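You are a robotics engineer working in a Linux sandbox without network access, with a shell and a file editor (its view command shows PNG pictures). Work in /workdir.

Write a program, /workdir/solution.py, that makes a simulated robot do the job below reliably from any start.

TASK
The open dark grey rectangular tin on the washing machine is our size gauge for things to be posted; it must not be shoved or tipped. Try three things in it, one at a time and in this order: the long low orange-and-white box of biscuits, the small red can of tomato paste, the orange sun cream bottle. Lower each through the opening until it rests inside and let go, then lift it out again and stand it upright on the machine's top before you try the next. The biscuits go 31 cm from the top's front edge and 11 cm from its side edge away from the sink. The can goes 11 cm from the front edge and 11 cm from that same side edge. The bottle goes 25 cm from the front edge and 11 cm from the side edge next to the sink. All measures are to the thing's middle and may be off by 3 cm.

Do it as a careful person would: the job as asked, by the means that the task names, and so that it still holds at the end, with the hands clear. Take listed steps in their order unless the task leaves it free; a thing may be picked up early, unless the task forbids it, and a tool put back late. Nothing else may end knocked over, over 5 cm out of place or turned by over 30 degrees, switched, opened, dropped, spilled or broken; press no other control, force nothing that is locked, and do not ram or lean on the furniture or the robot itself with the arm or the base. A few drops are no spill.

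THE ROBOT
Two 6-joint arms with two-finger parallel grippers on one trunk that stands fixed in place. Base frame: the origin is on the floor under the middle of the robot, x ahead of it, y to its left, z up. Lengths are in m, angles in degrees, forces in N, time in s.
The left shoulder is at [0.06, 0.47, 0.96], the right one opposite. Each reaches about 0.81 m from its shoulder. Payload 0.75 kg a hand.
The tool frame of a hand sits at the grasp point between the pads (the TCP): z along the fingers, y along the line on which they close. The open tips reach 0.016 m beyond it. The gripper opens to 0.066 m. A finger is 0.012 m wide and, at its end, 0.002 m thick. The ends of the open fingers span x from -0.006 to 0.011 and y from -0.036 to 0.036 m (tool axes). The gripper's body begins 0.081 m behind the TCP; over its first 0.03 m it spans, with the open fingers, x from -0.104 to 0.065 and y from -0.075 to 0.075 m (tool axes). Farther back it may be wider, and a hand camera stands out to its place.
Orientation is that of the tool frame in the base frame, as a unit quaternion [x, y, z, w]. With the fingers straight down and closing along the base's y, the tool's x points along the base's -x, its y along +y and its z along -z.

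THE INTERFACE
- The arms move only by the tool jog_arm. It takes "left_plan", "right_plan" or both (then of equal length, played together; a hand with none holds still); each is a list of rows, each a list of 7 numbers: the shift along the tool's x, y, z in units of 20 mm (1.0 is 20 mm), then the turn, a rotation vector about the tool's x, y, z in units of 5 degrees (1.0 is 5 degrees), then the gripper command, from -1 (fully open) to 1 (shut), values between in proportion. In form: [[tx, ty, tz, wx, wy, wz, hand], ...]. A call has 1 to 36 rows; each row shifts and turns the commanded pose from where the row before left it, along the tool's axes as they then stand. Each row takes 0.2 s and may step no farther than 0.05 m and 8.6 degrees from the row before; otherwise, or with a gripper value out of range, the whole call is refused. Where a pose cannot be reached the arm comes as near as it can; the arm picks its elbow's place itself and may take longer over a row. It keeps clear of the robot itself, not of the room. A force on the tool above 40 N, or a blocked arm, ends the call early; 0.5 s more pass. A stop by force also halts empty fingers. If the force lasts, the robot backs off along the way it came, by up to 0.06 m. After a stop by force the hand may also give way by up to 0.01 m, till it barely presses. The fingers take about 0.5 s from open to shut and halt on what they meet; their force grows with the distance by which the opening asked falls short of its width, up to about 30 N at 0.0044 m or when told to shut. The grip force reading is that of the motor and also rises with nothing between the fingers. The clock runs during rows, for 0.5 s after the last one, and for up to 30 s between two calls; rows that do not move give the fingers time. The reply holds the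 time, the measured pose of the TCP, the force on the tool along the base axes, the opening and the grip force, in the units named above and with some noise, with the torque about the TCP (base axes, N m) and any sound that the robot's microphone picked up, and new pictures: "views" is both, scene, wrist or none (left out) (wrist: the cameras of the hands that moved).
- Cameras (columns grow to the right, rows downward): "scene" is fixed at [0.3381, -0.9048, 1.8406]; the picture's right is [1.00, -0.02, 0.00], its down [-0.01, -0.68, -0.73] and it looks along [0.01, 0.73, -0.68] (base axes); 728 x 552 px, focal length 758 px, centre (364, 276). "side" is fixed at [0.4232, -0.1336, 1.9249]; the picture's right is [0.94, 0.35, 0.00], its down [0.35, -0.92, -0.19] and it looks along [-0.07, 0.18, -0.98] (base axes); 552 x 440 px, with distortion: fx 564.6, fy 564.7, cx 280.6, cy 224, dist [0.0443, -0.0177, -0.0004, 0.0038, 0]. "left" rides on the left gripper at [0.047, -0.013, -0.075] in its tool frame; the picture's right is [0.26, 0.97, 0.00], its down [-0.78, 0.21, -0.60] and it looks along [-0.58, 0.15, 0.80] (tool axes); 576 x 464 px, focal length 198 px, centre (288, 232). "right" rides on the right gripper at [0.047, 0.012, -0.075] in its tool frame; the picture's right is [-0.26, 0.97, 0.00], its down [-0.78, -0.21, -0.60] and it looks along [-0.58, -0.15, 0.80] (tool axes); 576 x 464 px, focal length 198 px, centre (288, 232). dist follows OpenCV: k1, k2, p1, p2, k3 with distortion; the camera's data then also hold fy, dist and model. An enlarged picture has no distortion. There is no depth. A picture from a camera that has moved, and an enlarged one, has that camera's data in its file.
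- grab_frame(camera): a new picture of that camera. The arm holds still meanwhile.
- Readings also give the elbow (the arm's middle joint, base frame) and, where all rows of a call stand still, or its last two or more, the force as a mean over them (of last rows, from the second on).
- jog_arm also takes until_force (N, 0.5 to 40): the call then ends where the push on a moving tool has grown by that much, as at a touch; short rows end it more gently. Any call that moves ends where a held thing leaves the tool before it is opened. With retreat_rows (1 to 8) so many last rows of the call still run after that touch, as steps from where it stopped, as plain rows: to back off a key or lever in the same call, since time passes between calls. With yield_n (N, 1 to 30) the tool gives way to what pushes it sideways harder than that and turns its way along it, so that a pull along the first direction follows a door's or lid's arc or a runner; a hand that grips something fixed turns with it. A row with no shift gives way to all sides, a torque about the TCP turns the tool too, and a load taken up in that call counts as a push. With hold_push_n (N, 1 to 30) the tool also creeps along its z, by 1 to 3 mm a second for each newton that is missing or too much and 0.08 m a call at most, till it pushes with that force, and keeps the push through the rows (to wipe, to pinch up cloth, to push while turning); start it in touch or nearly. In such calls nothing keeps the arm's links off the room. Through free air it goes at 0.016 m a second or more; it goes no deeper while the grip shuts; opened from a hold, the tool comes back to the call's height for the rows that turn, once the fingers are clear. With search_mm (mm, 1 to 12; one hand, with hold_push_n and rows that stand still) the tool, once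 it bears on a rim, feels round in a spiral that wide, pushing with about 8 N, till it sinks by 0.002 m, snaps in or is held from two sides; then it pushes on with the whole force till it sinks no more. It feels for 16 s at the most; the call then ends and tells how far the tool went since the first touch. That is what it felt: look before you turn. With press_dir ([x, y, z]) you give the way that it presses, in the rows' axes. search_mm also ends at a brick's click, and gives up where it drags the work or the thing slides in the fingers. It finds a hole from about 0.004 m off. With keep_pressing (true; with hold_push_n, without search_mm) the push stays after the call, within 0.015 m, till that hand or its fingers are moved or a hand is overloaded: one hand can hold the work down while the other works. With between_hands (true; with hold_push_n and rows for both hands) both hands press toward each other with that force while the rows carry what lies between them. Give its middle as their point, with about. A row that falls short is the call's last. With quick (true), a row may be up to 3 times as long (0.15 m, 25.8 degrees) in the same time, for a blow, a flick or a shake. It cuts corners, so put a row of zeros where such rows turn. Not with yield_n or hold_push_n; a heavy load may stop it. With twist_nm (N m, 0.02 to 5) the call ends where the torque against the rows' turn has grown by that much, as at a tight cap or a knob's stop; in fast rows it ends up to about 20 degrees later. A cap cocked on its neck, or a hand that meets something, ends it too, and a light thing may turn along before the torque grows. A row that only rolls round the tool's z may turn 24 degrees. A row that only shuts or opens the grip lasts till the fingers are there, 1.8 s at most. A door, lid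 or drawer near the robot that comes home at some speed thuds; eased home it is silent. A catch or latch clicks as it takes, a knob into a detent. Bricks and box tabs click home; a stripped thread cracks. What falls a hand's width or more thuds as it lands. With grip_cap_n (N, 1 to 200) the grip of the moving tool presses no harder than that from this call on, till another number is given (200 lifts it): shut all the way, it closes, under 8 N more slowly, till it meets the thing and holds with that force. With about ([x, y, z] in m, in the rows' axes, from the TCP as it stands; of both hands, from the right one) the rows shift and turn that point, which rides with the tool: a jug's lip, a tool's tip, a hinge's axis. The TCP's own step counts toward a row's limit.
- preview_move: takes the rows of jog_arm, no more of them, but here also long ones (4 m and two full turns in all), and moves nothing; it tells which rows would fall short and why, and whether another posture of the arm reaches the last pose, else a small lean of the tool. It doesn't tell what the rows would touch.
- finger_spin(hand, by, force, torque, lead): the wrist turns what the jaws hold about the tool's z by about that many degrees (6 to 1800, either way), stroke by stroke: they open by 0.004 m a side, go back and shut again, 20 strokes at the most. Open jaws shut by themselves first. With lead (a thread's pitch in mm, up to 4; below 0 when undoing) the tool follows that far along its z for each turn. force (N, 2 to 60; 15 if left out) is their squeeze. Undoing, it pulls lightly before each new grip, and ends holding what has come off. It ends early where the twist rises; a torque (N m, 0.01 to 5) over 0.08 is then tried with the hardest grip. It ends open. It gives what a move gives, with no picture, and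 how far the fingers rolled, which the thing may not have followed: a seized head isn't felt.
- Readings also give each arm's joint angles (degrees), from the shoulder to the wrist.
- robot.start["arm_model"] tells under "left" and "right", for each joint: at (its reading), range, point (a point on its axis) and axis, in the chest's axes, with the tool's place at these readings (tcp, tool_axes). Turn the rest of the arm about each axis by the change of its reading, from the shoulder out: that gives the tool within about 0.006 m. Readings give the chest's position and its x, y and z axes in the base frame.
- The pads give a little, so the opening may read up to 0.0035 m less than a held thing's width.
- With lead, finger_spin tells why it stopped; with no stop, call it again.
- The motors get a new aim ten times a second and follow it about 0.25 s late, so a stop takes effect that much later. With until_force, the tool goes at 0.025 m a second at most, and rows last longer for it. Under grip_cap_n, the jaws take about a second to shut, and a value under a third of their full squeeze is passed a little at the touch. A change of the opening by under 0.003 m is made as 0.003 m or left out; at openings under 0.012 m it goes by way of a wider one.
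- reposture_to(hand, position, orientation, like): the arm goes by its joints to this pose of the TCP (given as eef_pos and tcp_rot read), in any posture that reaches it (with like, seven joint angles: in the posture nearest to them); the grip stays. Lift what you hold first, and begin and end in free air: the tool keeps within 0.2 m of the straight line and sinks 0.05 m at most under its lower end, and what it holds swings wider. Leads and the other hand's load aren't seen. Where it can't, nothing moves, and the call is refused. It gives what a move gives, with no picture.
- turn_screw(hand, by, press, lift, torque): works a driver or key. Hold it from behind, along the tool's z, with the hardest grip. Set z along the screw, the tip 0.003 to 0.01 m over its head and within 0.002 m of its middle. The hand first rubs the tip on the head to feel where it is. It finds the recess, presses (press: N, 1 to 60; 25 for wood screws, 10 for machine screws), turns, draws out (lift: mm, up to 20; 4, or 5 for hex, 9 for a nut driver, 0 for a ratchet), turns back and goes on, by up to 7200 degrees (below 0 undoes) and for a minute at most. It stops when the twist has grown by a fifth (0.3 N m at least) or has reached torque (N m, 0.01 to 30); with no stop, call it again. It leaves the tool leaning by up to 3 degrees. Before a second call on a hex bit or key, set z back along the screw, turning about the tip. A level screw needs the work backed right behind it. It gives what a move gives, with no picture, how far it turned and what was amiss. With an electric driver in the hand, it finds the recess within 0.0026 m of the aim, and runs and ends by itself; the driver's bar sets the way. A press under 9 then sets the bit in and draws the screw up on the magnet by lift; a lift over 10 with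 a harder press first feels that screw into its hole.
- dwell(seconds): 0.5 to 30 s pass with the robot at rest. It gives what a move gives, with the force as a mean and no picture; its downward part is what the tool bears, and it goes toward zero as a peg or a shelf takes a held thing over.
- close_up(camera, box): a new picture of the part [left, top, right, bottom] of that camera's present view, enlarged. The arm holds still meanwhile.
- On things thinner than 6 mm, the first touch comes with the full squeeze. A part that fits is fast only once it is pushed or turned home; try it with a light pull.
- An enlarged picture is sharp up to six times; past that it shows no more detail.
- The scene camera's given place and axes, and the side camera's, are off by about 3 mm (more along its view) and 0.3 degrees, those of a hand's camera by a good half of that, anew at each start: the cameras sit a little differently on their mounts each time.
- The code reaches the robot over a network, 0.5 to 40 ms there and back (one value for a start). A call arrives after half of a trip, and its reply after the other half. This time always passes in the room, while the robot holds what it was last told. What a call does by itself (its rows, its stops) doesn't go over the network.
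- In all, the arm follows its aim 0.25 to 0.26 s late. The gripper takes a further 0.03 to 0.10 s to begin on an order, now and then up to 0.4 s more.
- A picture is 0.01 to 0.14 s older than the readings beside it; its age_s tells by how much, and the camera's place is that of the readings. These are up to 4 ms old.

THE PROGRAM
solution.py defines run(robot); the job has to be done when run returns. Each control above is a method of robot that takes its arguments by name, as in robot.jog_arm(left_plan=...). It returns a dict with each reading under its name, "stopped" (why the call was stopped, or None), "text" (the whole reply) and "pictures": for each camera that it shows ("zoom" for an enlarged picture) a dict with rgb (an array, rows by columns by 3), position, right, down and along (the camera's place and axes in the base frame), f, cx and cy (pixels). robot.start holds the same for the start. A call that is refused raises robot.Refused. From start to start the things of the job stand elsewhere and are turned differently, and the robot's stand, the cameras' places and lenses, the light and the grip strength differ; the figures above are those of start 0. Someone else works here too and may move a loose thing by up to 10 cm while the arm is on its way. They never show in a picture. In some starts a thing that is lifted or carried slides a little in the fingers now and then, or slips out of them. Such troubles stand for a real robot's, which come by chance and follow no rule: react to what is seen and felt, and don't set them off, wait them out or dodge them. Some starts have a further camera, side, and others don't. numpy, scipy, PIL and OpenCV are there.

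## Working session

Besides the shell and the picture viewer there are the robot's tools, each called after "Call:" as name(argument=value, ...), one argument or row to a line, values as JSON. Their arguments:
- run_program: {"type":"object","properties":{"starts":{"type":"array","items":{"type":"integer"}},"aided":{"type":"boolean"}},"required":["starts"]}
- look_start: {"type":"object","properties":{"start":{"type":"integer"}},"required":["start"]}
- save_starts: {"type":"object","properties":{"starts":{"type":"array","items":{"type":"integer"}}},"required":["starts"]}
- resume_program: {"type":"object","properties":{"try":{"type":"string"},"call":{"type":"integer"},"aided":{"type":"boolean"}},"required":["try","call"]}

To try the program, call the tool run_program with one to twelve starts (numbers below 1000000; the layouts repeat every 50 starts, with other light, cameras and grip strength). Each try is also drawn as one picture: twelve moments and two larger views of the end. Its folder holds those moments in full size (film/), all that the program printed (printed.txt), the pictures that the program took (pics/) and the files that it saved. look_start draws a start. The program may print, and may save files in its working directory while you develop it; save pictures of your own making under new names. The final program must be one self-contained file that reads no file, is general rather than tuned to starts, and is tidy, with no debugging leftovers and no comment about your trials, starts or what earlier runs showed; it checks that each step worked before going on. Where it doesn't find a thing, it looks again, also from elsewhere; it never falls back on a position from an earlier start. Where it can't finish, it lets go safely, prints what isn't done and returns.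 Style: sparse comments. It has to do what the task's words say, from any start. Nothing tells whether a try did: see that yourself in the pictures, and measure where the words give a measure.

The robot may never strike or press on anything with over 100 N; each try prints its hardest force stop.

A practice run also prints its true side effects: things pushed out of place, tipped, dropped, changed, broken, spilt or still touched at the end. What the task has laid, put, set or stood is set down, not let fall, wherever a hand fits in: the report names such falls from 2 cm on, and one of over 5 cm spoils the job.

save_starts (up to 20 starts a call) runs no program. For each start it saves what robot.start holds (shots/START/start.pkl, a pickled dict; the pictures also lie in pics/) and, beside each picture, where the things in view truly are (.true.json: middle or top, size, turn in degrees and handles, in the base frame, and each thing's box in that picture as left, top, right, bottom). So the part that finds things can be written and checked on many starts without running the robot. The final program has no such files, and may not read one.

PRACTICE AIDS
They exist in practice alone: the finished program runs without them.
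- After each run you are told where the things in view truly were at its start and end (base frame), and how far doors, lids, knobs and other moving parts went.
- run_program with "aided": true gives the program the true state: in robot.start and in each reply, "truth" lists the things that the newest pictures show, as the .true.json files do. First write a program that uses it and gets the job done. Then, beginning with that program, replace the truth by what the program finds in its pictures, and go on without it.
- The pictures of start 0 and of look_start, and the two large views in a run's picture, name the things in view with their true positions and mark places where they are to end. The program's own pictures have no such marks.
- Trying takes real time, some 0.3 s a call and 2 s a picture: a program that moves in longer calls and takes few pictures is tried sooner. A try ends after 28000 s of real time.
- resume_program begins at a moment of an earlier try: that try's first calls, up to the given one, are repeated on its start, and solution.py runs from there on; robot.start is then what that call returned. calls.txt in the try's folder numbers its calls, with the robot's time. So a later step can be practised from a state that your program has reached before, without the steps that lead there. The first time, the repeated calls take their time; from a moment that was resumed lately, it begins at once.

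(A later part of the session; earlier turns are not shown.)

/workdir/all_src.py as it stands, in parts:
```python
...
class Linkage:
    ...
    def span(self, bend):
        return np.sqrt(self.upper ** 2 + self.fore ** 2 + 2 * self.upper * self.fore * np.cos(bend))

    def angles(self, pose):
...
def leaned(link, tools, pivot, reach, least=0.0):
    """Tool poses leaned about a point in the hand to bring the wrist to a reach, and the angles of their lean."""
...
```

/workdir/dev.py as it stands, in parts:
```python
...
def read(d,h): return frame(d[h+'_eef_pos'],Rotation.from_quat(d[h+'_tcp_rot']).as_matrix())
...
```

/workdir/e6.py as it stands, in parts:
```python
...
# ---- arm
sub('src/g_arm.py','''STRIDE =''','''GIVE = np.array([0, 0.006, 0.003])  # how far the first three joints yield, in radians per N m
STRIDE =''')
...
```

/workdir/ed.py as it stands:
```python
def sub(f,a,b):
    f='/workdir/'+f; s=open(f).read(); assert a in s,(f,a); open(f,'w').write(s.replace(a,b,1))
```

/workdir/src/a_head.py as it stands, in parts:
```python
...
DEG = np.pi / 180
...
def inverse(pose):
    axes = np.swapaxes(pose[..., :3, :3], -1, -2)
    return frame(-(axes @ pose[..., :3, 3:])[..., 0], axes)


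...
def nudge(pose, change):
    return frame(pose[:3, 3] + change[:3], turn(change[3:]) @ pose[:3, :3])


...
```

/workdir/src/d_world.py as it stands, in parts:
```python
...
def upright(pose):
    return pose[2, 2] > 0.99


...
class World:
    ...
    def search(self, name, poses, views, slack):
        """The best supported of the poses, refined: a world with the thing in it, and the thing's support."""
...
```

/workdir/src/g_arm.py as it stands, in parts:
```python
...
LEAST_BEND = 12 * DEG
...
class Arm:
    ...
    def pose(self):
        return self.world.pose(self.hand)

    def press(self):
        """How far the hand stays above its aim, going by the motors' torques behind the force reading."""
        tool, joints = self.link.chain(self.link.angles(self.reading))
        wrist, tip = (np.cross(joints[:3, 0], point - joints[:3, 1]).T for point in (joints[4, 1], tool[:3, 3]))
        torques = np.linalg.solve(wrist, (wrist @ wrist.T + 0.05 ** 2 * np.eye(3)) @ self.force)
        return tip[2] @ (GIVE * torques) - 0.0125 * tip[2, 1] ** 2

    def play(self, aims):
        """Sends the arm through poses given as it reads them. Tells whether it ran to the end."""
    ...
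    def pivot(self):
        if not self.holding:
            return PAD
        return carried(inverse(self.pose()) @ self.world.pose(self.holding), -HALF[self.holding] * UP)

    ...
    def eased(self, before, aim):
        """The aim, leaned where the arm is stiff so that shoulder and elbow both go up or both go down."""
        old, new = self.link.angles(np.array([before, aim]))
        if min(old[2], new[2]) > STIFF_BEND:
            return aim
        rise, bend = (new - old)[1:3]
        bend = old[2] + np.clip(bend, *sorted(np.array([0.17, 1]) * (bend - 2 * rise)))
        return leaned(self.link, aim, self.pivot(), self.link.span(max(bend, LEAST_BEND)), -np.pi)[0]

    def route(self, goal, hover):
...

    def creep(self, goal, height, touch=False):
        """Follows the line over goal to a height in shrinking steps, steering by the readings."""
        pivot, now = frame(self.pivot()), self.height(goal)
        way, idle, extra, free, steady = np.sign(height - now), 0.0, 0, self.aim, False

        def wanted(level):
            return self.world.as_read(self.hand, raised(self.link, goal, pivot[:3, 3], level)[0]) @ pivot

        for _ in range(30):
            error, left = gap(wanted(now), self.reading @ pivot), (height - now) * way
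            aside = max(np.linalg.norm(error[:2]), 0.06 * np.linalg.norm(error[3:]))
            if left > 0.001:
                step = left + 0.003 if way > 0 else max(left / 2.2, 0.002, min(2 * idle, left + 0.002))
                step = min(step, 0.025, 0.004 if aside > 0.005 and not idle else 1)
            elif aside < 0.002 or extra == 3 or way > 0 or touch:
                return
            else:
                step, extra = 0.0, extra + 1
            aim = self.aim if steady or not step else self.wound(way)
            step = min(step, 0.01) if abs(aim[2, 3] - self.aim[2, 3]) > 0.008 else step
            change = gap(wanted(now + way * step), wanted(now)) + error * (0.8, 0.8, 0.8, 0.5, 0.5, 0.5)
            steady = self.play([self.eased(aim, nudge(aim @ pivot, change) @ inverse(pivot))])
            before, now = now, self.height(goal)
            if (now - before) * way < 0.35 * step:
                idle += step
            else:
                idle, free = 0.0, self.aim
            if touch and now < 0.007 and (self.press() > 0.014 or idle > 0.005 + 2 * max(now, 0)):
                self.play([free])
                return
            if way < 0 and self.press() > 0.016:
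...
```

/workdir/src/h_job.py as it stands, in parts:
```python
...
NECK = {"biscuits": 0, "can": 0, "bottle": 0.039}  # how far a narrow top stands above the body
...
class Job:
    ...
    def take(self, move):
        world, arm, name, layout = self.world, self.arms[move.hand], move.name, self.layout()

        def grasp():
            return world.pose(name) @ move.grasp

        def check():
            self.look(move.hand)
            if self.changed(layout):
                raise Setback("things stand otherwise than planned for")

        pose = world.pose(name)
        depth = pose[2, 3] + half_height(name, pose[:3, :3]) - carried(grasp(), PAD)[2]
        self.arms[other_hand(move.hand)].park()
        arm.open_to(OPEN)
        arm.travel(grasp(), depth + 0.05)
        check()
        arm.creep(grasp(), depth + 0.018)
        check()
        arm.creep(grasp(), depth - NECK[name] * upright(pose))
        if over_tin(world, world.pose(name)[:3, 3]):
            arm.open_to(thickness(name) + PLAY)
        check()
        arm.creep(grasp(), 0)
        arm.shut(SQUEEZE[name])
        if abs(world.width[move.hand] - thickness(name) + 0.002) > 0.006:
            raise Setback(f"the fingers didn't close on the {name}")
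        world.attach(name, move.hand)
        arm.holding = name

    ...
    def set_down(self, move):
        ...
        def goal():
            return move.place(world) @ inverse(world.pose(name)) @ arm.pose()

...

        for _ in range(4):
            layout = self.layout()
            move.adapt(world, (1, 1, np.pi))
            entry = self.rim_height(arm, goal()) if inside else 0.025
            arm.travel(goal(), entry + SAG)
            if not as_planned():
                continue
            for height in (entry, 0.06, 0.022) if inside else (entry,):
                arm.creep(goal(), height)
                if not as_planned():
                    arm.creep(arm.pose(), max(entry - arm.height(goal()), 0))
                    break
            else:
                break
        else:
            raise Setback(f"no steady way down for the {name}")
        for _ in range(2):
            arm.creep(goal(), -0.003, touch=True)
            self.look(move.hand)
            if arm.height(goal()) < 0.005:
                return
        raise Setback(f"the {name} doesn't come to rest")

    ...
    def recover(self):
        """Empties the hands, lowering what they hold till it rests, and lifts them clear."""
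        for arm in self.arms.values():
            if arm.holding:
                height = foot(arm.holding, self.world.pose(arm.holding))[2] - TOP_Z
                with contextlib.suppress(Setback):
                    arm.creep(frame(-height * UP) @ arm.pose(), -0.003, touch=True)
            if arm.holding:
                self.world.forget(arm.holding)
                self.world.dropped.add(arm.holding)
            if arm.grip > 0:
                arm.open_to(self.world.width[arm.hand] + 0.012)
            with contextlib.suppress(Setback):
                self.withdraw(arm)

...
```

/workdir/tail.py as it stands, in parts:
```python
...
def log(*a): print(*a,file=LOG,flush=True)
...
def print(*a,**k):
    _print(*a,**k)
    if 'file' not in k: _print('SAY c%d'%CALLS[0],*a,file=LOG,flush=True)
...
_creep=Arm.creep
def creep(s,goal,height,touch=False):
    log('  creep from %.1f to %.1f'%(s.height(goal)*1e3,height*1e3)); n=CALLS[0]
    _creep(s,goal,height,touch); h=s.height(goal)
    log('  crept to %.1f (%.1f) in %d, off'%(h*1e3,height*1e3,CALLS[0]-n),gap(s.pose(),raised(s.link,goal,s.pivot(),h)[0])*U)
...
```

View /workdir/runs/013_start3/film.png

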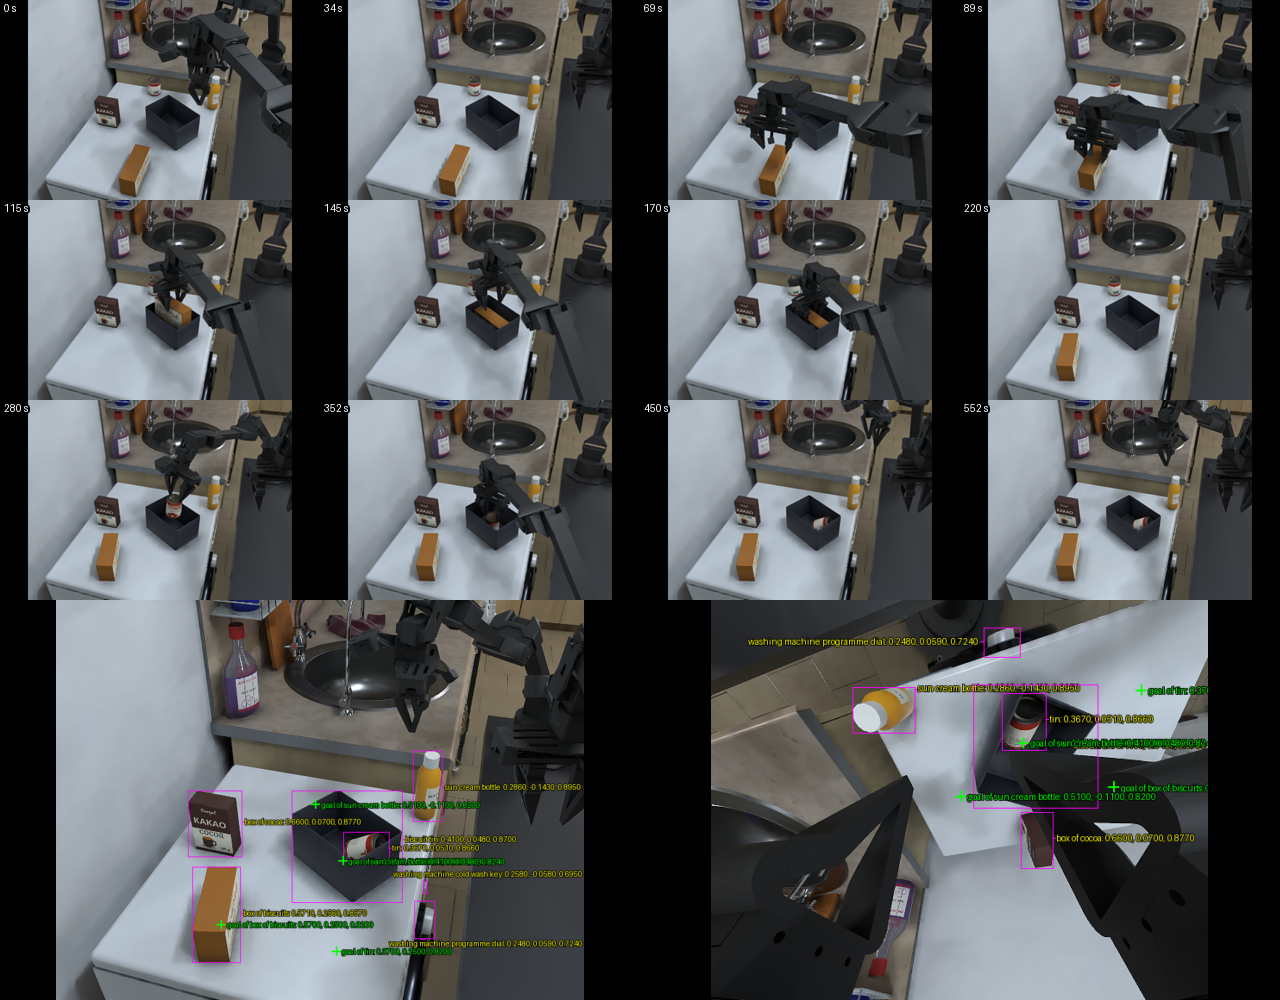

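```bash
cd /workdir; export OMP_NUM_THREADS=1 OPENBLAS_NUM_THREADS=1; a=$(grep -n "^LOOK 7 " runs/013_start4/log.txt | cut -d: -f1); b=$(grep -n "^LOOK 19 " runs/013_start4/log.txt | cut -d: -f1); sed -n "${a},${b}p" runs/013_start4/log.txt | grep -v "^  cre" | sed 's/| can.*//; s/str .* F /F /; s/ q .* tau/ tau/' | cut -c1-190; python3 rp.py 013_start4 "[8,9,10,11]" biscuits
```

```text
LOOK 7 c62 t101.0 cpu 0.2 left [-0.  -3.7 -2.  -0.1  0.  -0. ] 20/0.86  G[al 2 lev 20 roll -2.3 pitch -0.6] | top 20/0.96 | tin 8/0.88 e(-7 3 -0 -0.6d) | bis* 17/0.73 e(-6 4 -2 -0.6d tilt 1/
     clear 100.0 true tin [0.375, 0.087, 0.87] 175.0
    c63 t102.4 l n1 tcp [ 375.8   83.9 1029.3] lag [ 1.9  0.2  3.8  0.1 -0.1  0.2] F 7 tau -0.7 1.2 P 0
    c64 t103.1 l n1 tcp [ 376.1   82.6 1013.8] lag [ 2.1  0.2  3.4  0.  -0.1  0.4] F 7 tau -1.1 1.4 P 1
    c65 t103.9 l n1 tcp [ 376.    82.4 1005.4] lag [ 1.6  0.5  3.  -0.2 -0.3  0.4] F 8 tau -1.1 1.5 P 1
    c66 t104.6 l n1 tcp [376.1  82.  998.8] lag [1.2 0.6 0.6 0.1 0.  0.1] F 10 tau -0.8 -0.9 P -1
    c67 t105.4 l n1 tcp [376.3  81.8 995.2] lag [ 0.8  1.  -0.6  0.2  0.2  0. ] F 18 tau -1.4 -1.6 P -0
    c68 t106.1 l n1 tcp [376.3  81.8 995. ] lag [ 0.2  1.5 -0.5  0.2  0.2 -0.1] F 16 tau -1.1 -1.5 P -1
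    c69 t106.9 l n1 tcp [376.6  81.8 994.6] lag [-0.   1.9 -0.6  0.2  0.3 -0.1] F 22 tau -1.1 -2.2 P -2
    c70 t107.6 l n1 tcp [377.5  80.3 993.1] lag [ 0.6  1.  -1.9  0.3  0.3 -0.1] F 31 tau -0.7 -3.6 P -4
LOOK 8 c74 t108.7 cpu 0.2 left [-0.1 -0.1  0.3 -0.1  0.1 -0.2] 25/0.82  G[al 2 lev 20 roll -4.3 pitch -0.8] | top 20/0.98 | tin 9/0.92 e(-7 3 -0 -0.6d) | bis* 16/0.74 e(-6 5 -1 -1.2d tilt 8/
     clear 61.3 true tin [0.375, 0.087, 0.87] 175.0
    c75 t110.1 l n1 tcp [376.5  77.7 991.8] lag [ 0.2  0.7  1.6  0.1 -0.1  0. ] F 2 tau -0.9 0.2 P -0
    c76 t110.9 l n1 tcp [377.3  77.4 986.9] lag [ 0.1  0.6  1.1  0.1  0.  -0. ] F 8 tau -1.6 -0.2 P 1
    c77 t111.7 l n1 tcp [377.7  76.6 980.1] lag [-0.3  0.1 -1.3  0.4  0.  -0. ] F 31 tau -0.7 -3.6 P -4
    c78 t112.4 l n1 tcp [378.3  76.5 978.2] lag [-0.5  0.1  1.3  0.3 -0.1 -0. ] F 7 tau -1.7 0.1 P 2
    c79 t113.2 l n1 tcp [379.1  76.9 972.3] lag [-0.2  0.8  0.1  0.2  0.3 -0. ] F 17 tau -1.5 -1.4 P 0
    c80 t113.9 l n1 tcp [379.9  76.1 966. ] lag [ 0.3  0.8 -1.6  0.2  0.4 -0.1] F 32 tau -0.3 -3.9 P -6
    c81 t114.7 l n1 tcp [381.4  76.3 961.5] lag [ 1.7  1.7 -1.6  0.2  0.2 -0.1] F 24 tau -1.0 -2.5 P -2
    c82 t115.4 l n1 tcp [381.4  75.3 959.4] lag [ 2.6  1.9  1.  -0.2 -0.2 -0.1] F 5 tau -0.4 0.8 P -1
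    c83 t116.2 l n1 tcp [380.1  75.3 951.8] lag [ 2.1  2.4 -1.8  0.3  0.3 -0. ] F 32 tau -0.8 -3.6 P -4
    c84 t116.9 l n1 tcp [379.5  74.8 949.7] lag [ 0.9  2.9 -1.3  0.4  0.3 -0.1] F 29 tau -1.2 -3.1 P -2
    c85 t117.8 l n1 tcp [380.6  73.5 948.8] lag [ 1.   2.2 -1.7  0.3  0.3 -0.2] F 32 tau -1.0 -3.5 P -3
    c86 t118.5 l n1 tcp [381.3  72.7 948. ] lag [ 1.3  1.2 -1.8  0.2  0.1 -0.2] F 33 tau -0.9 -3.6 P -3
    c87 t119.3 l n1 tcp [381.   72.8 947.7] lag [ 1.2  0.8 -1.4  0.3  0.3 -0.1] F 33 tau -1.1 -3.4 P -3
LOOK 9 c91 t120.3 cpu 0.2 left [-0.6 -0.4 -0.2 -0.  -0.   0.1] 28/0.90  G[al 2 lev 20 roll -2.6 pitch -0.6] | top 20/0.98 | tin 12/0.96 e(-7 3 -0 -0.6d) | bis* 12/0.89 e(-7 4 -0 -0.7d tilt 1
     clear 18.6 true tin [0.375, 0.087, 0.87] 175.0
    c92 t121.7 l n1 tcp [380.9  73.7 943.5] lag [ 1.2 -0.4  1.4 -0.3  0.1  0.1] F 14 tau -0.7 -1.4 P -2
    c93 t122.5 l n1 tcp [381.2  75.9 936.5] lag [ 1.1  0.9 -0.6  0.1  0.4  0.1] F 26 tau -0.4 -3.0 P -4
    c94 t123.2 l n1 tcp [381.7  76.  931.7] lag [ 1.1  2.3 -0.5  0.2  0.5  0.1] F 21 tau -1.6 -1.8 P 0
    c95 t124.1 l n1 tcp [381.5  74.5 926.3] lag [ 0.7  2.5 -1.   0.3  0.6  0.1] F 29 tau -1.2 -2.9 P -2
    c96 t125.0 l n1 tcp [382.2  73.3 921.6] lag [ 0.8  2.1 -0.9  0.3  0.4  0.1] F 31 tau -1.1 -3.2 P -2
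    c97 t125.8 l n1 tcp [382.9  72.5 916.5] lag [ 1.2  1.6 -1.   0.4  0.4  0.1] F 34 tau -0.5 -3.8 P -5
    c98 t126.5 l n1 tcp [383.1  72.1 915.7] lag [1.4 1.2 2.  0.1 0.1 0.2] F 11 tau -1.7 -0.4 P 2
    c99 t127.4 l n1 tcp [383.2  72.4 909.9] lag [ 1.4  1.3  2.7  0.  -0.1  0.2] F 22 tau -2.1 -1.6 P 2
    c100 t128.1 l n1 tcp [383.1  72.4 907. ] lag [ 1.3  1.4  0.9  0.1 -0.2  0.3] F 33 tau -2.3 -2.8 P 2
    c101 t128.9 l n1 tcp [383.1  72.2 906.6] lag [ 1.1  1.5  1.5  0.1 -0.4  0.4] F 31 tau -2.3 -2.5 P 2
    c102 t129.6 l n1 tcp [383.5  71.4 905.4] lag [ 1.2  0.9  1.3  0.3 -0.1  0.1] F 33 tau -2.2 -2.8 P 1
LOOK 10 c106 t130.7 cpu 0.2 left [-0.4  1.  -0.5 -0.   0.  -0.1] 22/0.96  G[al 2 lev 20 roll 1.1 pitch -0.6] | top 19/0.98 | tin 13/0.91 e(-7 4 -0 0.2d) | bis* 7/0.93 e(-8 3 -1 -0.2d tilt 14
     clear 1.0 true tin [0.376, 0.08, 0.87] 174.0
    c107 t132.2 l n1 tcp [384.3  72.9 903.6] lag [ 1.4  1.5  5.2 -0.  -0.1  0. ] F 24 tau -4.4 -0.5 P 10
    c108 t132.9 l n1 tcp [385.4  72.8 899.5] lag [ 2.4  2.1  6.4 -0.3 -0.1  0.3] F 25 tau -5.3 -0.1 P 13
    c109 t133.7 l n1 tcp [385.5  71.7 899.2] lag [ 3.4  2.  11.3 -0.8 -0.7  0.4] F 27 tau -6.6 0.4 P 17
    c110 t134.4 l n1 tcp [383.6  70.6 904.9] lag [ 1.7  1.1 -2.9  0.2  0.2 -0.1] F 36 tau -1.0 -3.6 P -3
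SAY c110 Trying again: the left hand met something 0.013 m early.
    c111 t135.3 l n1 tcp [384.   69.2 918.9] lag [ 0.8  1.4 -9.8  1.2  0.9  0.1] F 8 tau 2.5 -1.9 P -12
    c112 t136.0 l n1 tcp [383.2  70.6 928.8] lag [  0.4   1.2 -14.1   1.2   1.    0.3] F 21 tau 2.0 -3.3 P -12
    c113 t136.8 l n1 tcp [383.3  70.4 931.6] lag [  0.3   0.5 -15.6   1.3   1.1   0.1] F 22 tau 2.8 -3.7 P -15
LOOK 11 c117 t137.8 cpu 0.2 left [ 0.2 -0.6  1.5  0.1 -0.   0.1] 24/0.94  G[al 2 lev 19 roll 1.7 pitch -5.1] | top 20/0.97 | tin 11/0.96 e(-8 4 -0 0.5d) | bis* 10/0.91 e(-7 2 -2 -0.9d tilt 1
     clear 16.8 true tin [0.378, 0.075, 0.87] 173.0
    c118 t139.3 l n1 tcp [383.5  70.  970.9] lag [ 1.1 -0.6 -4.5  0.7  0.4  0.3] F 26 tau -0.6 -3.2 P -4
    c119 t140.2 l n1 tcp [382.3  72.4 978.1] lag [  2.4  -1.7 -22.5   2.    1.6  -0. ] F 25 tau 7.1 -0.2 P -25
    c120 t141.4 l n1 tcp [ 380.5   73.7 1002.5] lag [  2.8  -2.3 -23.5   2.3   1.9  -0.2] F 10 tau 5.4 -3.5 P -22
LOOK 12 c124 t142.4 cpu 0.2 left [-0.3  0.2 -0.5  0.  -0.1 -0.1] 21/0.87  G[al 2 lev 20 roll -1.9 pitch -5.6] | top 19/0.98 | tin 9/0.90 e(-7 3 -0 0.0d) | bis* 15/0.76 e(-7 5 -0 -0.3d tilt 1
     clear 70.9 true tin [0.378, 0.075, 0.87] 173.0
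    c125 t147.5 l n19 tcp [ 376.9   73.1 1025.3] lag [  0.9  -2.3 -11.6   1.3   0.7   0. ] F 25 tau 3.4 1.1 P -13
LOOK 13 c129 t148.5 cpu 0.2 left [ 0.6 -0.8 -0.6  0.1 -0.   0.1] 24/0.87  G[al 2 lev 22 roll -2.1 pitch -5.5] | top 20/0.98 | tin 9/0.89 e(-7 3 -0 -0.3d) | bis* 17/0.86 e(-6 4 -1 -0.6d tilt 
     clear 92.7 true tin [0.378, 0.075, 0.87] 173.0
    c130 t150.0 l n1 tcp [ 377.5   73.3 1012. ] lag [ 0.8 -0.8 -5.5  0.5  0.3  0.3] F 14 tau 0.8 1.3 P -5
    c131 t150.8 l n1 tcp [ 377.8   72.9 1009.1] lag [ 0.8  0.2 -2.3  0.6  0.3  0.3] F 36 tau -0.6 -3.8 P -4
    c132 t151.5 l n1 tcp [ 378.6   72.2 1007.8] lag [ 1.5  0.7  1.2  0.2 -0.1  0.4] F 9 tau -0.7 1.4 P 0
    c133 t152.3 l n1 tcp [378.7  71.6 999. ] lag [ 1.9  1.1  1.8  0.1 -0.1  0.2] F 8 tau -1.2 1.5 P 1
    c134 t153.0 l n1 tcp [378.7  71.4 996.9] lag [ 2.4  1.2 -0.   0.1  0.   0.1] F 14 tau -1.1 -1.1 P -1
    c135 t153.8 l n1 tcp [378.6  71.3 996.9] lag [ 2.7  1.4  0.   0.1 -0.   0.1] F 13 tau -0.9 -1.1 P -1
    c136 t154.5 l n1 tcp [378.6  71.3 996.8] lag [ 3.   1.7  0.1  0.1 -0.1  0. ] F 12 tau -1.3 -0.8 P 0
LOOK 14 c140 t155.6 cpu 0.2 left [ 0.1  0.2  0.1 -0.   0.1  0. ] 24/0.89  G[al 3 lev 22 roll -3.9 pitch -5.6] | top 20/0.98 | tin 9/0.93 e(-7 3 -0 -0.4d) | bis* 17/0.82 e(-6 4 -1 -0.1d tilt 
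     clear 65.3 true tin [0.378, 0.075, 0.87] 173.0
    c141 t157.0 l n1 tcp [377.   69.  990.7] lag [ 2.1  1.5 -1.9  0.5  0.1  0.1] F 34 tau -1.1 -3.4 P -3
    c142 t157.7 l n1 tcp [377.4  66.5 989.8] lag [ 1.8  0.4  1.3  0.2 -0.3  0.3] F 6 tau -0.9 1.1 P 0
    c143 t158.6 l n1 tcp [376.7  66.6 973.3] lag [ 0.3  0.1  2.2 -0.1 -0.2 -0. ] F 9 tau -1.0 1.5 P 1
    c144 t159.4 l n1 tcp [377.4  67.1 967.5] lag [-0.5  0.2  0.7  0.2 -0.  -0.1] F 8 tau -0.8 -0.5 P -1
    c145 t160.2 l n1 tcp [378.6  67.3 962.1] lag [-0.6  0.9 -0.3  0.4  0.1 -0.1] F 20 tau -1.5 -1.6 P 0
    c146 t160.9 l n1 tcp [379.4  66.6 956.7] lag [-0.4  1.2 -1.2  0.5  0.3  0.1] F 32 tau -1.7 -3.0 P -1
    c147 t161.7 l n1 tcp [380.   66.1 954.4] lag [ 0.   1.3 -1.1  0.5  0.4  0.2] F 31 tau -1.8 -2.8 P 0
    c148 t162.4 l n1 tcp [380.1  65.9 954.2] lag [0.2 1.6 1.2 0.3 0.1 0.3] F 16 tau -1.9 -0.9 P 2
    c149 t163.2 l n1 tcp [380.8  64.8 949.7] lag [1.1 1.  1.1 0.2 0.1 0.4] F 6 tau -1.2 -0.1 P 0
    c150 t163.9 l n1 tcp [380.9  64.8 946.5] lag [ 1.8  0.7 -1.6  0.3  0.2  0.3] F 31 tau -1.5 -2.9 P -1
    c151 t164.7 l n1 tcp [380.9  64.8 946.5] lag [ 2.2  0.8 -1.1  0.1  0.   0.4] F 21 tau -0.2 -2.4 P -5
    c152 t165.5 l n1 tcp [380.6  64.9 945.5] lag [ 2.4  1.  -1.6  0.5  0.3  0.2] F 32 tau -0.8 -3.3 P -3
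LOOK 15 c156 t166.6 cpu 0.2 left [-0.1 -0.  -0.2 -0.   0.1  0. ] 26/0.90  G[al 2 lev 22 roll -2.3 pitch -5.6] | top 20/0.98 | tin 12/0.98 e(-7 3 -0 -0.1d) | bis* 12/0.90 e(-7 4 -1 -0.5d tilt
     clear 21.4 true tin [0.378, 0.075, 0.87] 173.0
    c157 t168.0 l n1 tcp [381.9  65.7 942.9] lag [ 2.1  0.7  1.9 -0.1 -0.   0.1] F 8 tau -0.4 1.2 P -1
    c158 t168.7 l n1 tcp [382.2  67.2 934.6] lag [ 1.9  1.9 -1.7  0.3  0.4 -0. ] F 35 tau -0.7 -3.8 P -4
    c159 t169.5 l n1 tcp [382.8  66.4 932.2] lag [1.9 2.6 0.5 0.2 0.4 0.1] F 12 tau -1.7 -0.5 P 1
    c160 t170.3 l n1 tcp [383.2  64.1 926.9] lag [ 2.2  1.2 -0.2 -0.1  0.2  0.2] F 26 tau -1.8 -2.2 P 0
    c161 t171.1 l n1 tcp [383.   64.  922.9] lag [ 1.9  0.6  0.4  0.  -0.   0.2] F 2 tau -0.5 0.0 P -2
    c162 t172.0 l n1 tcp [383.   64.2 917.2] lag [ 1.5  0.5 -0.5  0.2 -0.1  0.2] F 26 tau -0.8 -2.6 P -3
    c163 t172.8 l n1 tcp [382.6  64.7 915.6] lag [ 0.6  1.   0.5  0.2 -0.2  0.2] F 4 tau -0.9 0.1 P -0
    c164 t173.5 l n1 tcp [382.9  64.2 910.5] lag [ 0.1  1.  -2.   0.6  0.1  0.1] F 33 tau -1.7 -2.9 P -0
    c165 t174.3 l n1 tcp [382.5  63.1 909.1] lag [-1.   0.2 -2.7  0.5  0.2  0.1] F 34 tau -1.5 -3.2 P -1
    c166 t175.0 l n1 tcp [384.6  62.8 908.9] lag [-0.2 -0.7 -2.2  0.2  0.2  0.2] F 35 tau -1.2 -3.4 P -2
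    c167 t175.8 l n1 tcp [384.7  63.1 908.7] lag [ 0.2 -1.  -1.6  0.3  0.3  0. ] F 35 tau -1.2 -3.4 P -2
LOOK 16 c171 t176.8 cpu 0.1 left [-0.2  0.1 -0.4 -0.  -0.   0. ] 24/0.95  G[al 2 lev 28 roll 1.1 pitch -6.7] | top 19/0.98 | tin 12/0.98 e(-7 3 -0 0.2d) | bis* 11/0.92 e(-7 1 0 0.2d tilt 8/9
     clear 1.1 true tin [0.378, 0.075, 0.87] 173.0
    c172 t178.2 l n1 tcp [384.1  65.3 907.5] lag [-0.2 -2.9  2.7 -0.6  0.1 -0.1] F 17 tau -1.9 -1.0 P 2
    c173 t178.9 l n1 tcp [385.   68.2 901. ] lag [ 0.3 -2.   5.2 -0.7 -0.2 -0.2] F 18 tau -3.7 3.7 P 11
    c174 t179.7 l n1 tcp [385.   68.1 901. ] lag [ 0.8 -1.6  9.1 -1.1 -0.3 -0.4] F 28 tau -5.8 -0.2 P 14
    c175 t180.4 l n1 tcp [385.   68.2 901. ] lag [ 0.3 -2.   5.2 -0.7 -0.2 -0.1] F 32 tau -3.6 -1.8 P 7
LOOK 17 c179 t181.5 cpu 0.2 left [-0.1 -0.  -0.1  0.   0.  -0. ] 22/0.95  G[al 2 lev 28 roll 2.5 pitch -13.3] | top 19/0.98 | tin 13/0.94 e(-7 2 -0 0.2d) | bis* 9/0.96 e(-8 0 -0 0.7d tilt 5/
     clear -0.3 true tin [0.378, 0.075, 0.87] 173.0
    c180 t183.0 l n3 tcp [385.7  69.7 897.9] lag [ 1.1 -0.4  2.2  0.1 -0.   0.1] F 29 tau -2.8 -1.9 P 4
    c181 t184.1 l n1 tcp [387.   69.1 906.4] lag [ -0.2   1.7 -16.    1.5   1.2   0.2] F 13 tau 3.1 -2.8 P -15
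    c182 t185.0 l n1 tcp [386.6  69.2 929.8] lag [  0.5   1.1 -17.6   1.4   1.4   0.2] F 11 tau 2.9 -2.5 P -14
    c183 t185.8 l n1 tcp [386.5  70.2 947.8] lag [  1.1   1.3 -21.8   1.7   1.6   0.3] F 9 tau 3.8 -2.5 P -17
    c184 t186.5 l n1 tcp [386.6  70.2 955. ] lag [  1.9   1.5 -19.    1.7   1.4   0.3] F 10 tau 3.2 -2.5 P -15
LOOK 18 c188 t187.6 cpu 0.2 left [-0.5 -0.5  0.   0.1 -0.1 -0. ] 35/0.91  | top 20/0.96 | tin 15/0.98 e(-8 3 -0 0.1d) | bis 18/0.96 e(-8 2 1 -0.5d) 
     clear 31.6 true tin [0.379, 0.071, 0.87] 172.0
PLAN c188 t188 biscuits goal left cost 13.3 roll 1 pitch 5 depth 19
    c189 t191.7 l n3 tcp [385.3  69.3 956.7] lag [  1.1   1.1 -17.3   1.4   1.4   0.4] F 34 tau 4.8 1.6 P -17
    c191 t200.3 l n37 tcp [376.1  73.9 981.3] lag [  1.8  -0.2 -13.7   1.5   1.3   0.1] F 27 tau 3.6 2.1 P -12
LOOK 19 c195 t201.4 cpu 0.2 left [-0.3 -0.1  0.2 -0.2 -0.1 -0. ] 35/0.88  | top 20/0.98 | tin 18/0.90 e(-8 2 -0 -0.1d) | bis 18/0.97 e(-8 2 1 -0.5d) 
8 {'top': '20/0.98', 'tin': '9/0.92', 'biscuits': '16/0.74', 'can': '10/0.74', 'bottle': '12/0.62', 'cocoa': '21/0.96', 'scene': '44/0.88', 'side': '19/0.81', 'left eye': '25/0.82'}
9 {'top': '20/0.98', 'tin': '12/0.96', 'biscuits': '12/0.89', 'can': '9/0.80', 'bottle': '9/0.68', 'cocoa': '24/0.96', 'scene': '41/0.94', 'side': '18/0.83', 'left eye': '28/0.90'}
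10 {'top': '19/0.98', 'tin': '13/0.91', 'biscuits': '7/0.93', 'can': '9/0.90', 'bottle': '9/0.74', 'cocoa': '22/0.96', 'scene': '41/0.91', 'side': '16/0.92', 'left eye': '22/0.96'}
11 {'top': '20/0.97', 'tin': '11/0.96', 'biscuits': '10/0.91', 'can': '8/0.85', 'bottle': '8/0.73', 'cocoa': '23/0.96', 'scene': '40/0.93', 'side': '16/0.89', 'left eye': '24/0.94'}
```

View /workdir/v/a.png

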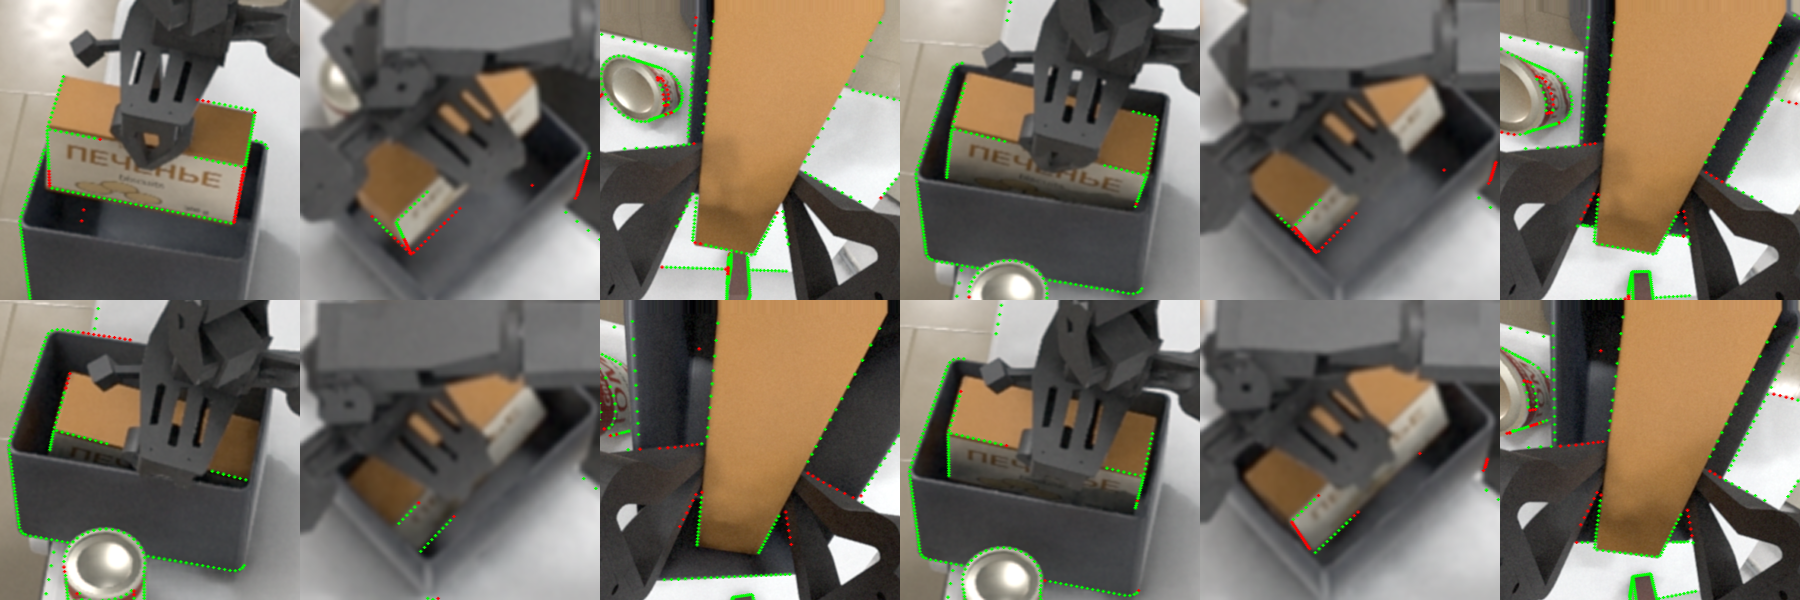

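```bash
cd /workdir; a=$(grep -n "^LOOK 7 " runs/013_start4/log.txt | cut -d: -f1); b=$(grep -n "^LOOK 11 " runs/013_start4/log.txt | cut -d: -f1); sed -n "${a},${b}p" runs/013_start4/log.txt | grep -v "clear" | sed 's/| can.*//; s/ t[0-9.]* l n1 tcp \[.* \([0-9.]*\) *\] lag .* str/ \1 str/; s/ w .* F/ F/; s/LOOK.*bis\*/LOOK/' | cut -c1-120; grep -h "crept" runs/013_*/log.txt | python3 -c "
import sys,re,numpy as np
A=np.array([[float(x) for x in re.search(r'off \[(.*)\]',l).group(1).split()] for l in sys.stdin]);r=np.linalg.norm(A[:,3:],axis=1);print(len(r),np.percentile(r,[50,80,90,95,99,100]))"; for s in 15 1 2 3 4 5 6 8; do echo $s $(grep "crept" runs/013_start$s/log.txt | python3 -c "
import sys,re,numpy as np
A=np.array([[float(x) for x in re.search(r'off \[(.*)\]',l).group(1).split()] for l in sys.stdin]);r=np.linalg.norm(A[:,3:],axis=1);print(np.sort(r)[::-1][:8].round(1))"); done
```

```text
LOOK 17/0.73 e(-6 4 -2 -0.6d tilt 1/2) 
  creep from 159.7 to 106.0
    c63 1029.3 str 0.578 F 7 q 34.7 44.6 tau -0.7 1.2 P 0
    c64 1013.8 str 0.575 F 7 q 35.2 46.7 tau -1.1 1.4 P 1
    c65 1005.4 str 0.574 F 8 q 35.4 48.0 tau -1.1 1.5 P 1
    c66 998.8 str 0.574 F 10 q 36.1 48.0 tau -0.8 -0.9 P -1
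    c67 995.2 str 0.574 F 18 q 36.6 48.0 tau -1.4 -1.6 P -0
    c68  str 0.575 F 16 q 36.6 48.0 tau -1.1 -1.5 P -1
    c69 994.6 str 0.575 F 22 q 36.7 48.0 tau -1.1 -2.2 P -2
    c70 993.1 str 0.575 F 31 q 37.1 47.5 tau -0.7 -3.6 P -4
  crept to 102.5 (106.0) in 8, off [ 4.9 -7.1 -0.8  4.9  3.8  0.1]
LOOK 16/0.74 e(-6 5 -1 -1.2d tilt 8/5) 
  creep from 103.3 to 60.0
    c75 991.8 str 0.576 F 2 q 37.4 47.2 tau -0.9 0.2 P -0
    c76 986.9 str 0.576 F 8 q 38.0 47.2 tau -1.6 -0.2 P 1
    c77 980.1 str 0.576 F 31 q 38.8 47.1 tau -0.7 -3.6 P -4
    c78 978.2 str 0.576 F 7 q 39.2 46.9 tau -1.7 0.1 P 2
    c79 972.3 str 0.577 F 17 q 39.8 46.8 tau -1.5 -1.4 P 0
    c80  str 0.577 F 32 q 40.8 46.4 tau -0.3 -3.9 P -6
    c81 961.5 str 0.577 F 24 q 41.4 46.2 tau -1.0 -2.5 P -2
    c82 959.4 str 0.578 F 5 q 41.6 46.2 tau -0.4 0.8 P -1
    c83 951.8 str 0.578 F 32 q 42.7 45.8 tau -0.8 -3.6 P -4
    c84 949.7 str 0.579 F 29 q 42.9 45.8 tau -1.2 -3.1 P -2
    c85 948.8 str 0.579 F 32 q 43.3 45.3 tau -1.0 -3.5 P -3
    c86  str 0.580 F 33 q 43.6 44.9 tau -0.9 -3.6 P -3
    c87 947.7 str 0.580 F 33 q 44.2 44.0 tau -1.1 -3.4 P -3
  crept to 58.5 (60.0) in 13, off [  8.8 -13.   -2.2   9.7   7.6   0.1]
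LOOK 12/0.89 e(-7 4 -0 -0.7d tilt 11/10) 
  creep from 57.9 to 22.0
    c92 943.5 str 0.581 F 14 q 44.7 43.8 tau -0.7 -1.4 P -2
    c93 936.5 str 0.581 F 26 q 45.6 43.6 tau -0.4 -3.0 P -4
    c94 931.7 str 0.582 F 21 q 46.2 43.5 tau -1.6 -1.8 P 0
    c95 926.3 str 0.582 F 29 q 46.9 43.3 tau -1.2 -2.9 P -2
    c96 921.6 str 0.582 F 31 q 47.6 42.9 tau -1.1 -3.2 P -2
    c97 916.5 str 0.583 F 34 q 48.6 42.1 tau -0.5 -3.8 P -5
    c98 915.7 str 0.584 F 11 q 48.7 41.9 tau -1.7 -0.4 P 2
    c99 909.9 str 0.584 F 22 q 49.4 41.9 tau -2.1 -1.6 P 2
    c100  str 0.585 F 33 q 49.7 41.9 tau -2.3 -2.8 P 2
    c101 906.6 str 0.585 F 31 q 49.8 41.8 tau -2.3 -2.5 P 2
    c102 905.4 str 0.586 F 33 q 50.9 40.0 tau -2.2 -2.8 P 1
  crept to 17.4 (22.0) in 11, off [ 11.7 -16.   -3.5  12.7   9.9   0.1]
LOOK 7/0.93 e(-8 3 -1 -0.2d tilt 14/15) 
  creep from 16.4 to -3.0
    c107 903.6 str 0.586 F 24 q 51.1 39.9 tau -4.4 -0.5 P 10
    c108 899.5 str 0.587 F 25 q 51.6 39.7 tau -5.3 -0.1 P 13
    c109 899.2 str 0.587 F 27 q 51.7 39.5 tau -6.6 0.4 P 17
    c110 904.9 str 0.592 F 36 q 53.2 35.9 tau -1.0 -3.6 P -3
SAY c110 Trying again: the left hand met something 0.013 m early.
  creep from 0.0 to 25.0
    c111 918.9 str 0.594 F 8 q 53.3 33.0 tau 2.5 -1.9 P -12
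    c112 928.8 str 0.597 F 21 q 53.3 31.0 tau 2.0 -3.3 P -12
    c113 931.6 str 0.597 F 22 q 53.3 30.3 tau 2.8 -3.7 P -15
  crept to 26.5 (25.0) in 3, off [-0.3 -0.2  0.1 -0.3 -0.1 -0.1]
LOOK 10/0.91 e(-7 2 -2 -0.9d tilt 11/12) 
444 [ 0.37416574  0.87288568  2.63540744  4.65487275  8.71163497 16.10310529]
15 [1.9 1.8 1.7 1. 0.9 0.8 0.8 0.7]
1 [6.2 5.5 4.9 3.9 3.8 3.4 3.3 3.1]
2 [5.3 5.1 3.1 2.9 2.5 2.3 1.2 1.1]
3 [8.2 7.1 6. 5.1 5. 4.7 3.9 3.8]
4 [16.1 12.3 10.9 9.3 9.1 6.2 5. 4.1]
5 [7.2 5.9 5.8 5.8 4.5 4.2 3.5 3.3]
6 [4.7 4.3 4.2 2.4 2.4 2.2 2.1 1.9]
8 [2. 1.9 1.8 1.6 1.3 1.2 1.1 0.7]
```

```bash
cd /workdir; for s in 15 1 2 5 6; do echo "-- $s"; grep -A1 "passed its limit" runs/013_start$s/log.txt | grep -v "^--" | sed 's/.*stopped in row \([0-9]*\).*/row \1/' | paste - - | sed 's/lag .* str/str/; s/ w .* F/ F/; s/  */ /g' | cut -c1-120; done
```

```text
-- 15
row 3	 c105 t123.9 l n3 tcp [506.6 34.7 954.9] str 0.596 F 23 q 51.9 31.7 tau 1.6 1.8 P -9
row 10	 c106 t126.8 l n10 tcp [510.8 35.8 980.2] str 0.597 F 14 q 49.4 30.7 tau 0.8 1.1 P -7
row 1	 c145 t153.7 l n1 tcp [509.5 35.2 932.3] str 0.599 F 2 q 54.7 29.0 tau 0.9 -0.3 P -8
row 13	 c154 t161.6 l n39 tcp [ 526.5 72.8 1053. ] str 0.596 F 2 q 41.5 32.2 tau -1.0 0.6 P -0
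row 6	 c155 t163.2 l n32 tcp [ 526.8 72.9 1074.9] str 0.596 F 3 q 39.8 31.8 tau -0.9 0.7 P -1
row 6	 c156 t164.9 l n32 tcp [ 525. 73.3 1107.6] str 0.598 F 24 q 37.9 29.8 tau -0.7 -2.3 P -5
row 27	 c234 t243.8 r n28 tcp [426.4 -53.5 989.9] str 0.590 F 8 q 42.7 37.7 tau 0.8 -1.3 P -8
row 1	 c387 t366.8 l n1 tcp [514.9 50.4 903.3] str 0.594 F 16 q 54.3 33.3 tau 0.5 1.5 P -5
row 1	 c389 t369.0 l n1 tcp [513.1 52. 901.2] str 0.594 F 7 q 54.2 33.7 tau 1.4 0.1 P -10
row 1	 c399 t375.5 l n1 tcp [512.2 52.6 976.8] str 0.599 F 7 q 49.4 29.1 tau -1.4 1.4 P 2
row 1	 c568 t510.2 r n1 tcp [505.4 43.2 995.3] str 0.600 F 21 q 51.5 27.3 tau -0.1 -2.4 P -8
row 2	 c570 t512.2 r n1 tcp [ 504.4 42.3 1008.2] str 0.600 F 8 q 50.7 26.7 tau -0.9 -0.5 P -3
row 1	 c573 t514.8 r n1 tcp [ 503.5 40.2 1033.5] str 0.602 F 35 q 49.4 25.0 tau -2.8 -2.9 P 2
row 21	 c579 t522.0 r n47 tcp [ 512.7 3.4 1071.6] str 0.594 F 4 q 40.6 34.5 tau -1.4 0.4 P 1
-- 1
row 2	 c165 t175.6 l n1 tcp [488.2 117. 974.1] str 0.597 F 13 q 48.2 30.5 tau -0.6 -1.1 P -3
row 1	 c166 t176.8 l n1 tcp [486.4 118.8 963.6] str 0.595 F 15 q 48.0 33.0 tau -0.6 -1.4 P -3
row 22	 c636 t566.8 l n67 tcp [ 470.9 -35.5 1088.2] str 0.598 F 8 q 41.5 29.7 tau -2.6 2.0 P 7
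-- 2
row 11	 c168 t163.9 l n34 tcp [ 494.4 33.8 1035.1] str 0.599 F 15 q 44.7 28.5 tau 0.7 1.4 P -6
row 6	 c169 t165.5 l n34 tcp [ 492.6 33.7 1059.2] str 0.600 F 26 q 43.0 27.7 tau -2.1 -1.9 P 1
row 11	 c170 t168.1 l n33 tcp [ 515.4 61.1 1047.5] str 0.595 F 4 q 41.3 32.8 tau -0.4 0.7 P -3
row 5	 c171 t169.6 l n26 tcp [ 516.2 61.2 1055.8] str 0.594 F 9 q 40.1 33.7 tau -0.6 -0.7 P -3
-- 5
row 8	 c163 t192.9 l n19 tcp [ 510.1 111.6 1023.3] str 0.594 F 36 q 42.3 33.0 tau -1.7 -3.2 P -2
row 2	 c405 t409.1 l n1 tcp [474.5 54.1 932.2] str 0.592 F 10 q 49.8 36.2 tau -0.6 1.4 P -1
row 1	 c408 t411.9 l n1 tcp [471.4 57.3 970.4] str 0.594 F 6 q 47.0 34.2 tau -1.7 1.4 P 3
row 5	 c416 t417.3 l n37 tcp [ 470.4 60.4 1032.6] str 0.595 F 24 q 41.6 32.8 tau -1.2 -2.1 P -2
-- 6
row 1	 c143 t153.2 l n1 tcp [513.1 61.1 999.9] str 0.601 F 5 q 49.6 24.8 tau -1.0 1.0 P 0
row 1	 c379 t354.0 l n1 tcp [516. 46.2 936.2] str 0.597 F 3 q 52.9 30.7 tau 0.2 0.3 P -5
row 18	 c636 t610.9 r n47 tcp [ 523.3 15.4 1054.5] str 0.593 F 32 q 42.9 34.3 tau -0.6 -3.3 P -7
row 17	 c637 t614.7 r n32 tcp [ 523.2 -3.8 1078.7] str 0.588 F 12 q 37.8 39.4 tau -0.9 1.8 P 0
```

```bash
cd /workdir; cat > e7.py <<'E'
from ed import sub
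sub('src/g_arm.py','''        rise, bend = (new - old)[1:3]
        bend = old[2] + np.clip(bend, *sorted(np.array([0.17, 1]) * (bend - 2 * rise)))
        return leaned(self.link, aim, self.pivot(), self.link.span(max(bend, LEAST_BEND)), -np.pi)[0]
''','''
        def bent(bend):
            return leaned(self.link, aim, self.pivot(), self.link.span(max(bend, LEAST_BEND)), -np.pi)[0]

        sink = old[1] - self.link.angles(bent(old[2]))[1]
        return bent(old[2] + np.clip(new[2] - old[2], *sorted((0.34 * sink, 2 * sink))))
''')
sub('src/g_arm.py','''        torques = np.linalg.solve(wrist, (wrist @ wrist.T + 0.05 ** 2 * np.eye(3)) @ self.force)
''','''        torques = (wrist.T + 0.05 ** 2 * np.linalg.pinv(wrist, 0.02)) @ self.force
''')
sub('src/g_arm.py','''    def creep(self, goal, height, touch=False):
        """Follows the line over goal to a height in shrinking steps, steering by the readings."""''','''    def creep(self, goal, height, within=0.005, touch=False):
        """Follows the line over goal to a height, or within so much of it, steering by the readings."""''')
sub('src/g_arm.py','''            if left > 0.001:
                step = left + 0.003 if way > 0 else max(left / 2.2, 0.002, min(2 * idle, left + 0.002))
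''','''            if left > (within if way < 0 else 0.001):
                step = left + 0.003 if way > 0 else max((left + within) / 2.2, 0.002, min(2 * idle, left + 0.002))
''')
sub('src/g_arm.py','''            steady = self.play([self.eased(aim, nudge(aim @ pivot, change) @ inverse(pivot))])
''','''            further = nudge(aim @ pivot, change) @ inverse(pivot)
            steady = self.play([further if np.linalg.norm(error[3:]) > 4 * DEG else self.eased(aim, further)])
''')
sub('src/h_job.py','arm.creep(grasp(), 0)','arm.creep(grasp(), 0, 0.001)')
sub('src/h_job.py','arm.creep(goal(), -0.003, touch=True)','arm.creep(goal(), -0.003, 0.001, touch=True)')
sub('src/h_job.py','arm.pose(), -0.003, touch=True)','arm.pose(), -0.003, 0.001, touch=True)')
sub('src/h_job.py','arm.creep(grasp(), depth - NECK[name] * upright(pose))','arm.creep(grasp(), depth - NECK[name] * upright(pose), 0.002)')
sub('src/h_job.py','for height in (entry, 0.06, 0.022) if inside else (entry,):','for height in (entry, 0.055, 0.02) if inside else (entry,):')
sub('tail.py','def creep(s,goal,height,touch=False):','def creep(s,goal,height,*a,**k):')
sub('tail.py','_creep(s,goal,height,touch)','_creep(s,goal,height,*a,**k)')
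E
python3 e7.py; ./mk.sh
cat > summ.py <<'E'
import sys,re,glob,numpy as np
V='-v' in sys.argv
for pat in sys.argv[1:]:
  for d in sorted(glob.glob(f'runs/{pat}*')):
    L=open(d+'/log.txt').read().split('\n')
    T=[eval(l.split('true tin')[1].strip().replace('] ','],')) for l in L if 'true tin' in l]
    out=[];last=T[0] if T else None;k=0;stops=0;plans=[];P=[]
    for l in L:
        if l.startswith('LOOK'): k=int(l.split()[1])
        if l.startswith('PLAN'):
            p=l.split();plans.append(p[3][:3]+'>'+p[4][0]+p[5][0].upper()+'%.0f'%float(p[7]))
            if V: out.append(l[5:])
        if 'passed its limit' in l: stops+=1
        elif '!!' in l: out.append(l.strip()[:100])
        if l.startswith('SAY') and 'All three' not in l: out.append(l+' (look %d)'%k)
        if 'true tin' in l:
            t=eval(l.split('true tin')[1].strip().replace('] ','],'))
            if max(abs(a-b) for a,b in zip(t[0],last[0]))>.0015 or abs((t[1]-last[1]+90)%180-90)>1.1: out.append(f'   tin moved by look {k}: {t}');last=t
    A=np.array([[float(x) for x in re.search(r'off \[(.*)\]',l).group(1).split()] for l in L if 'crept' in l]);r=np.linalg.norm(A[:,3:],axis=1)
    print('==',d[5:],'stops',stops,'lean err',np.sort(r)[::-1][:3].round(1),'xy %.1f'%np.linalg.norm(A[:,:2],axis=1).max(),' '.join(plans))
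    if out: print('\n'.join(out))
E
```

```text
ok
```

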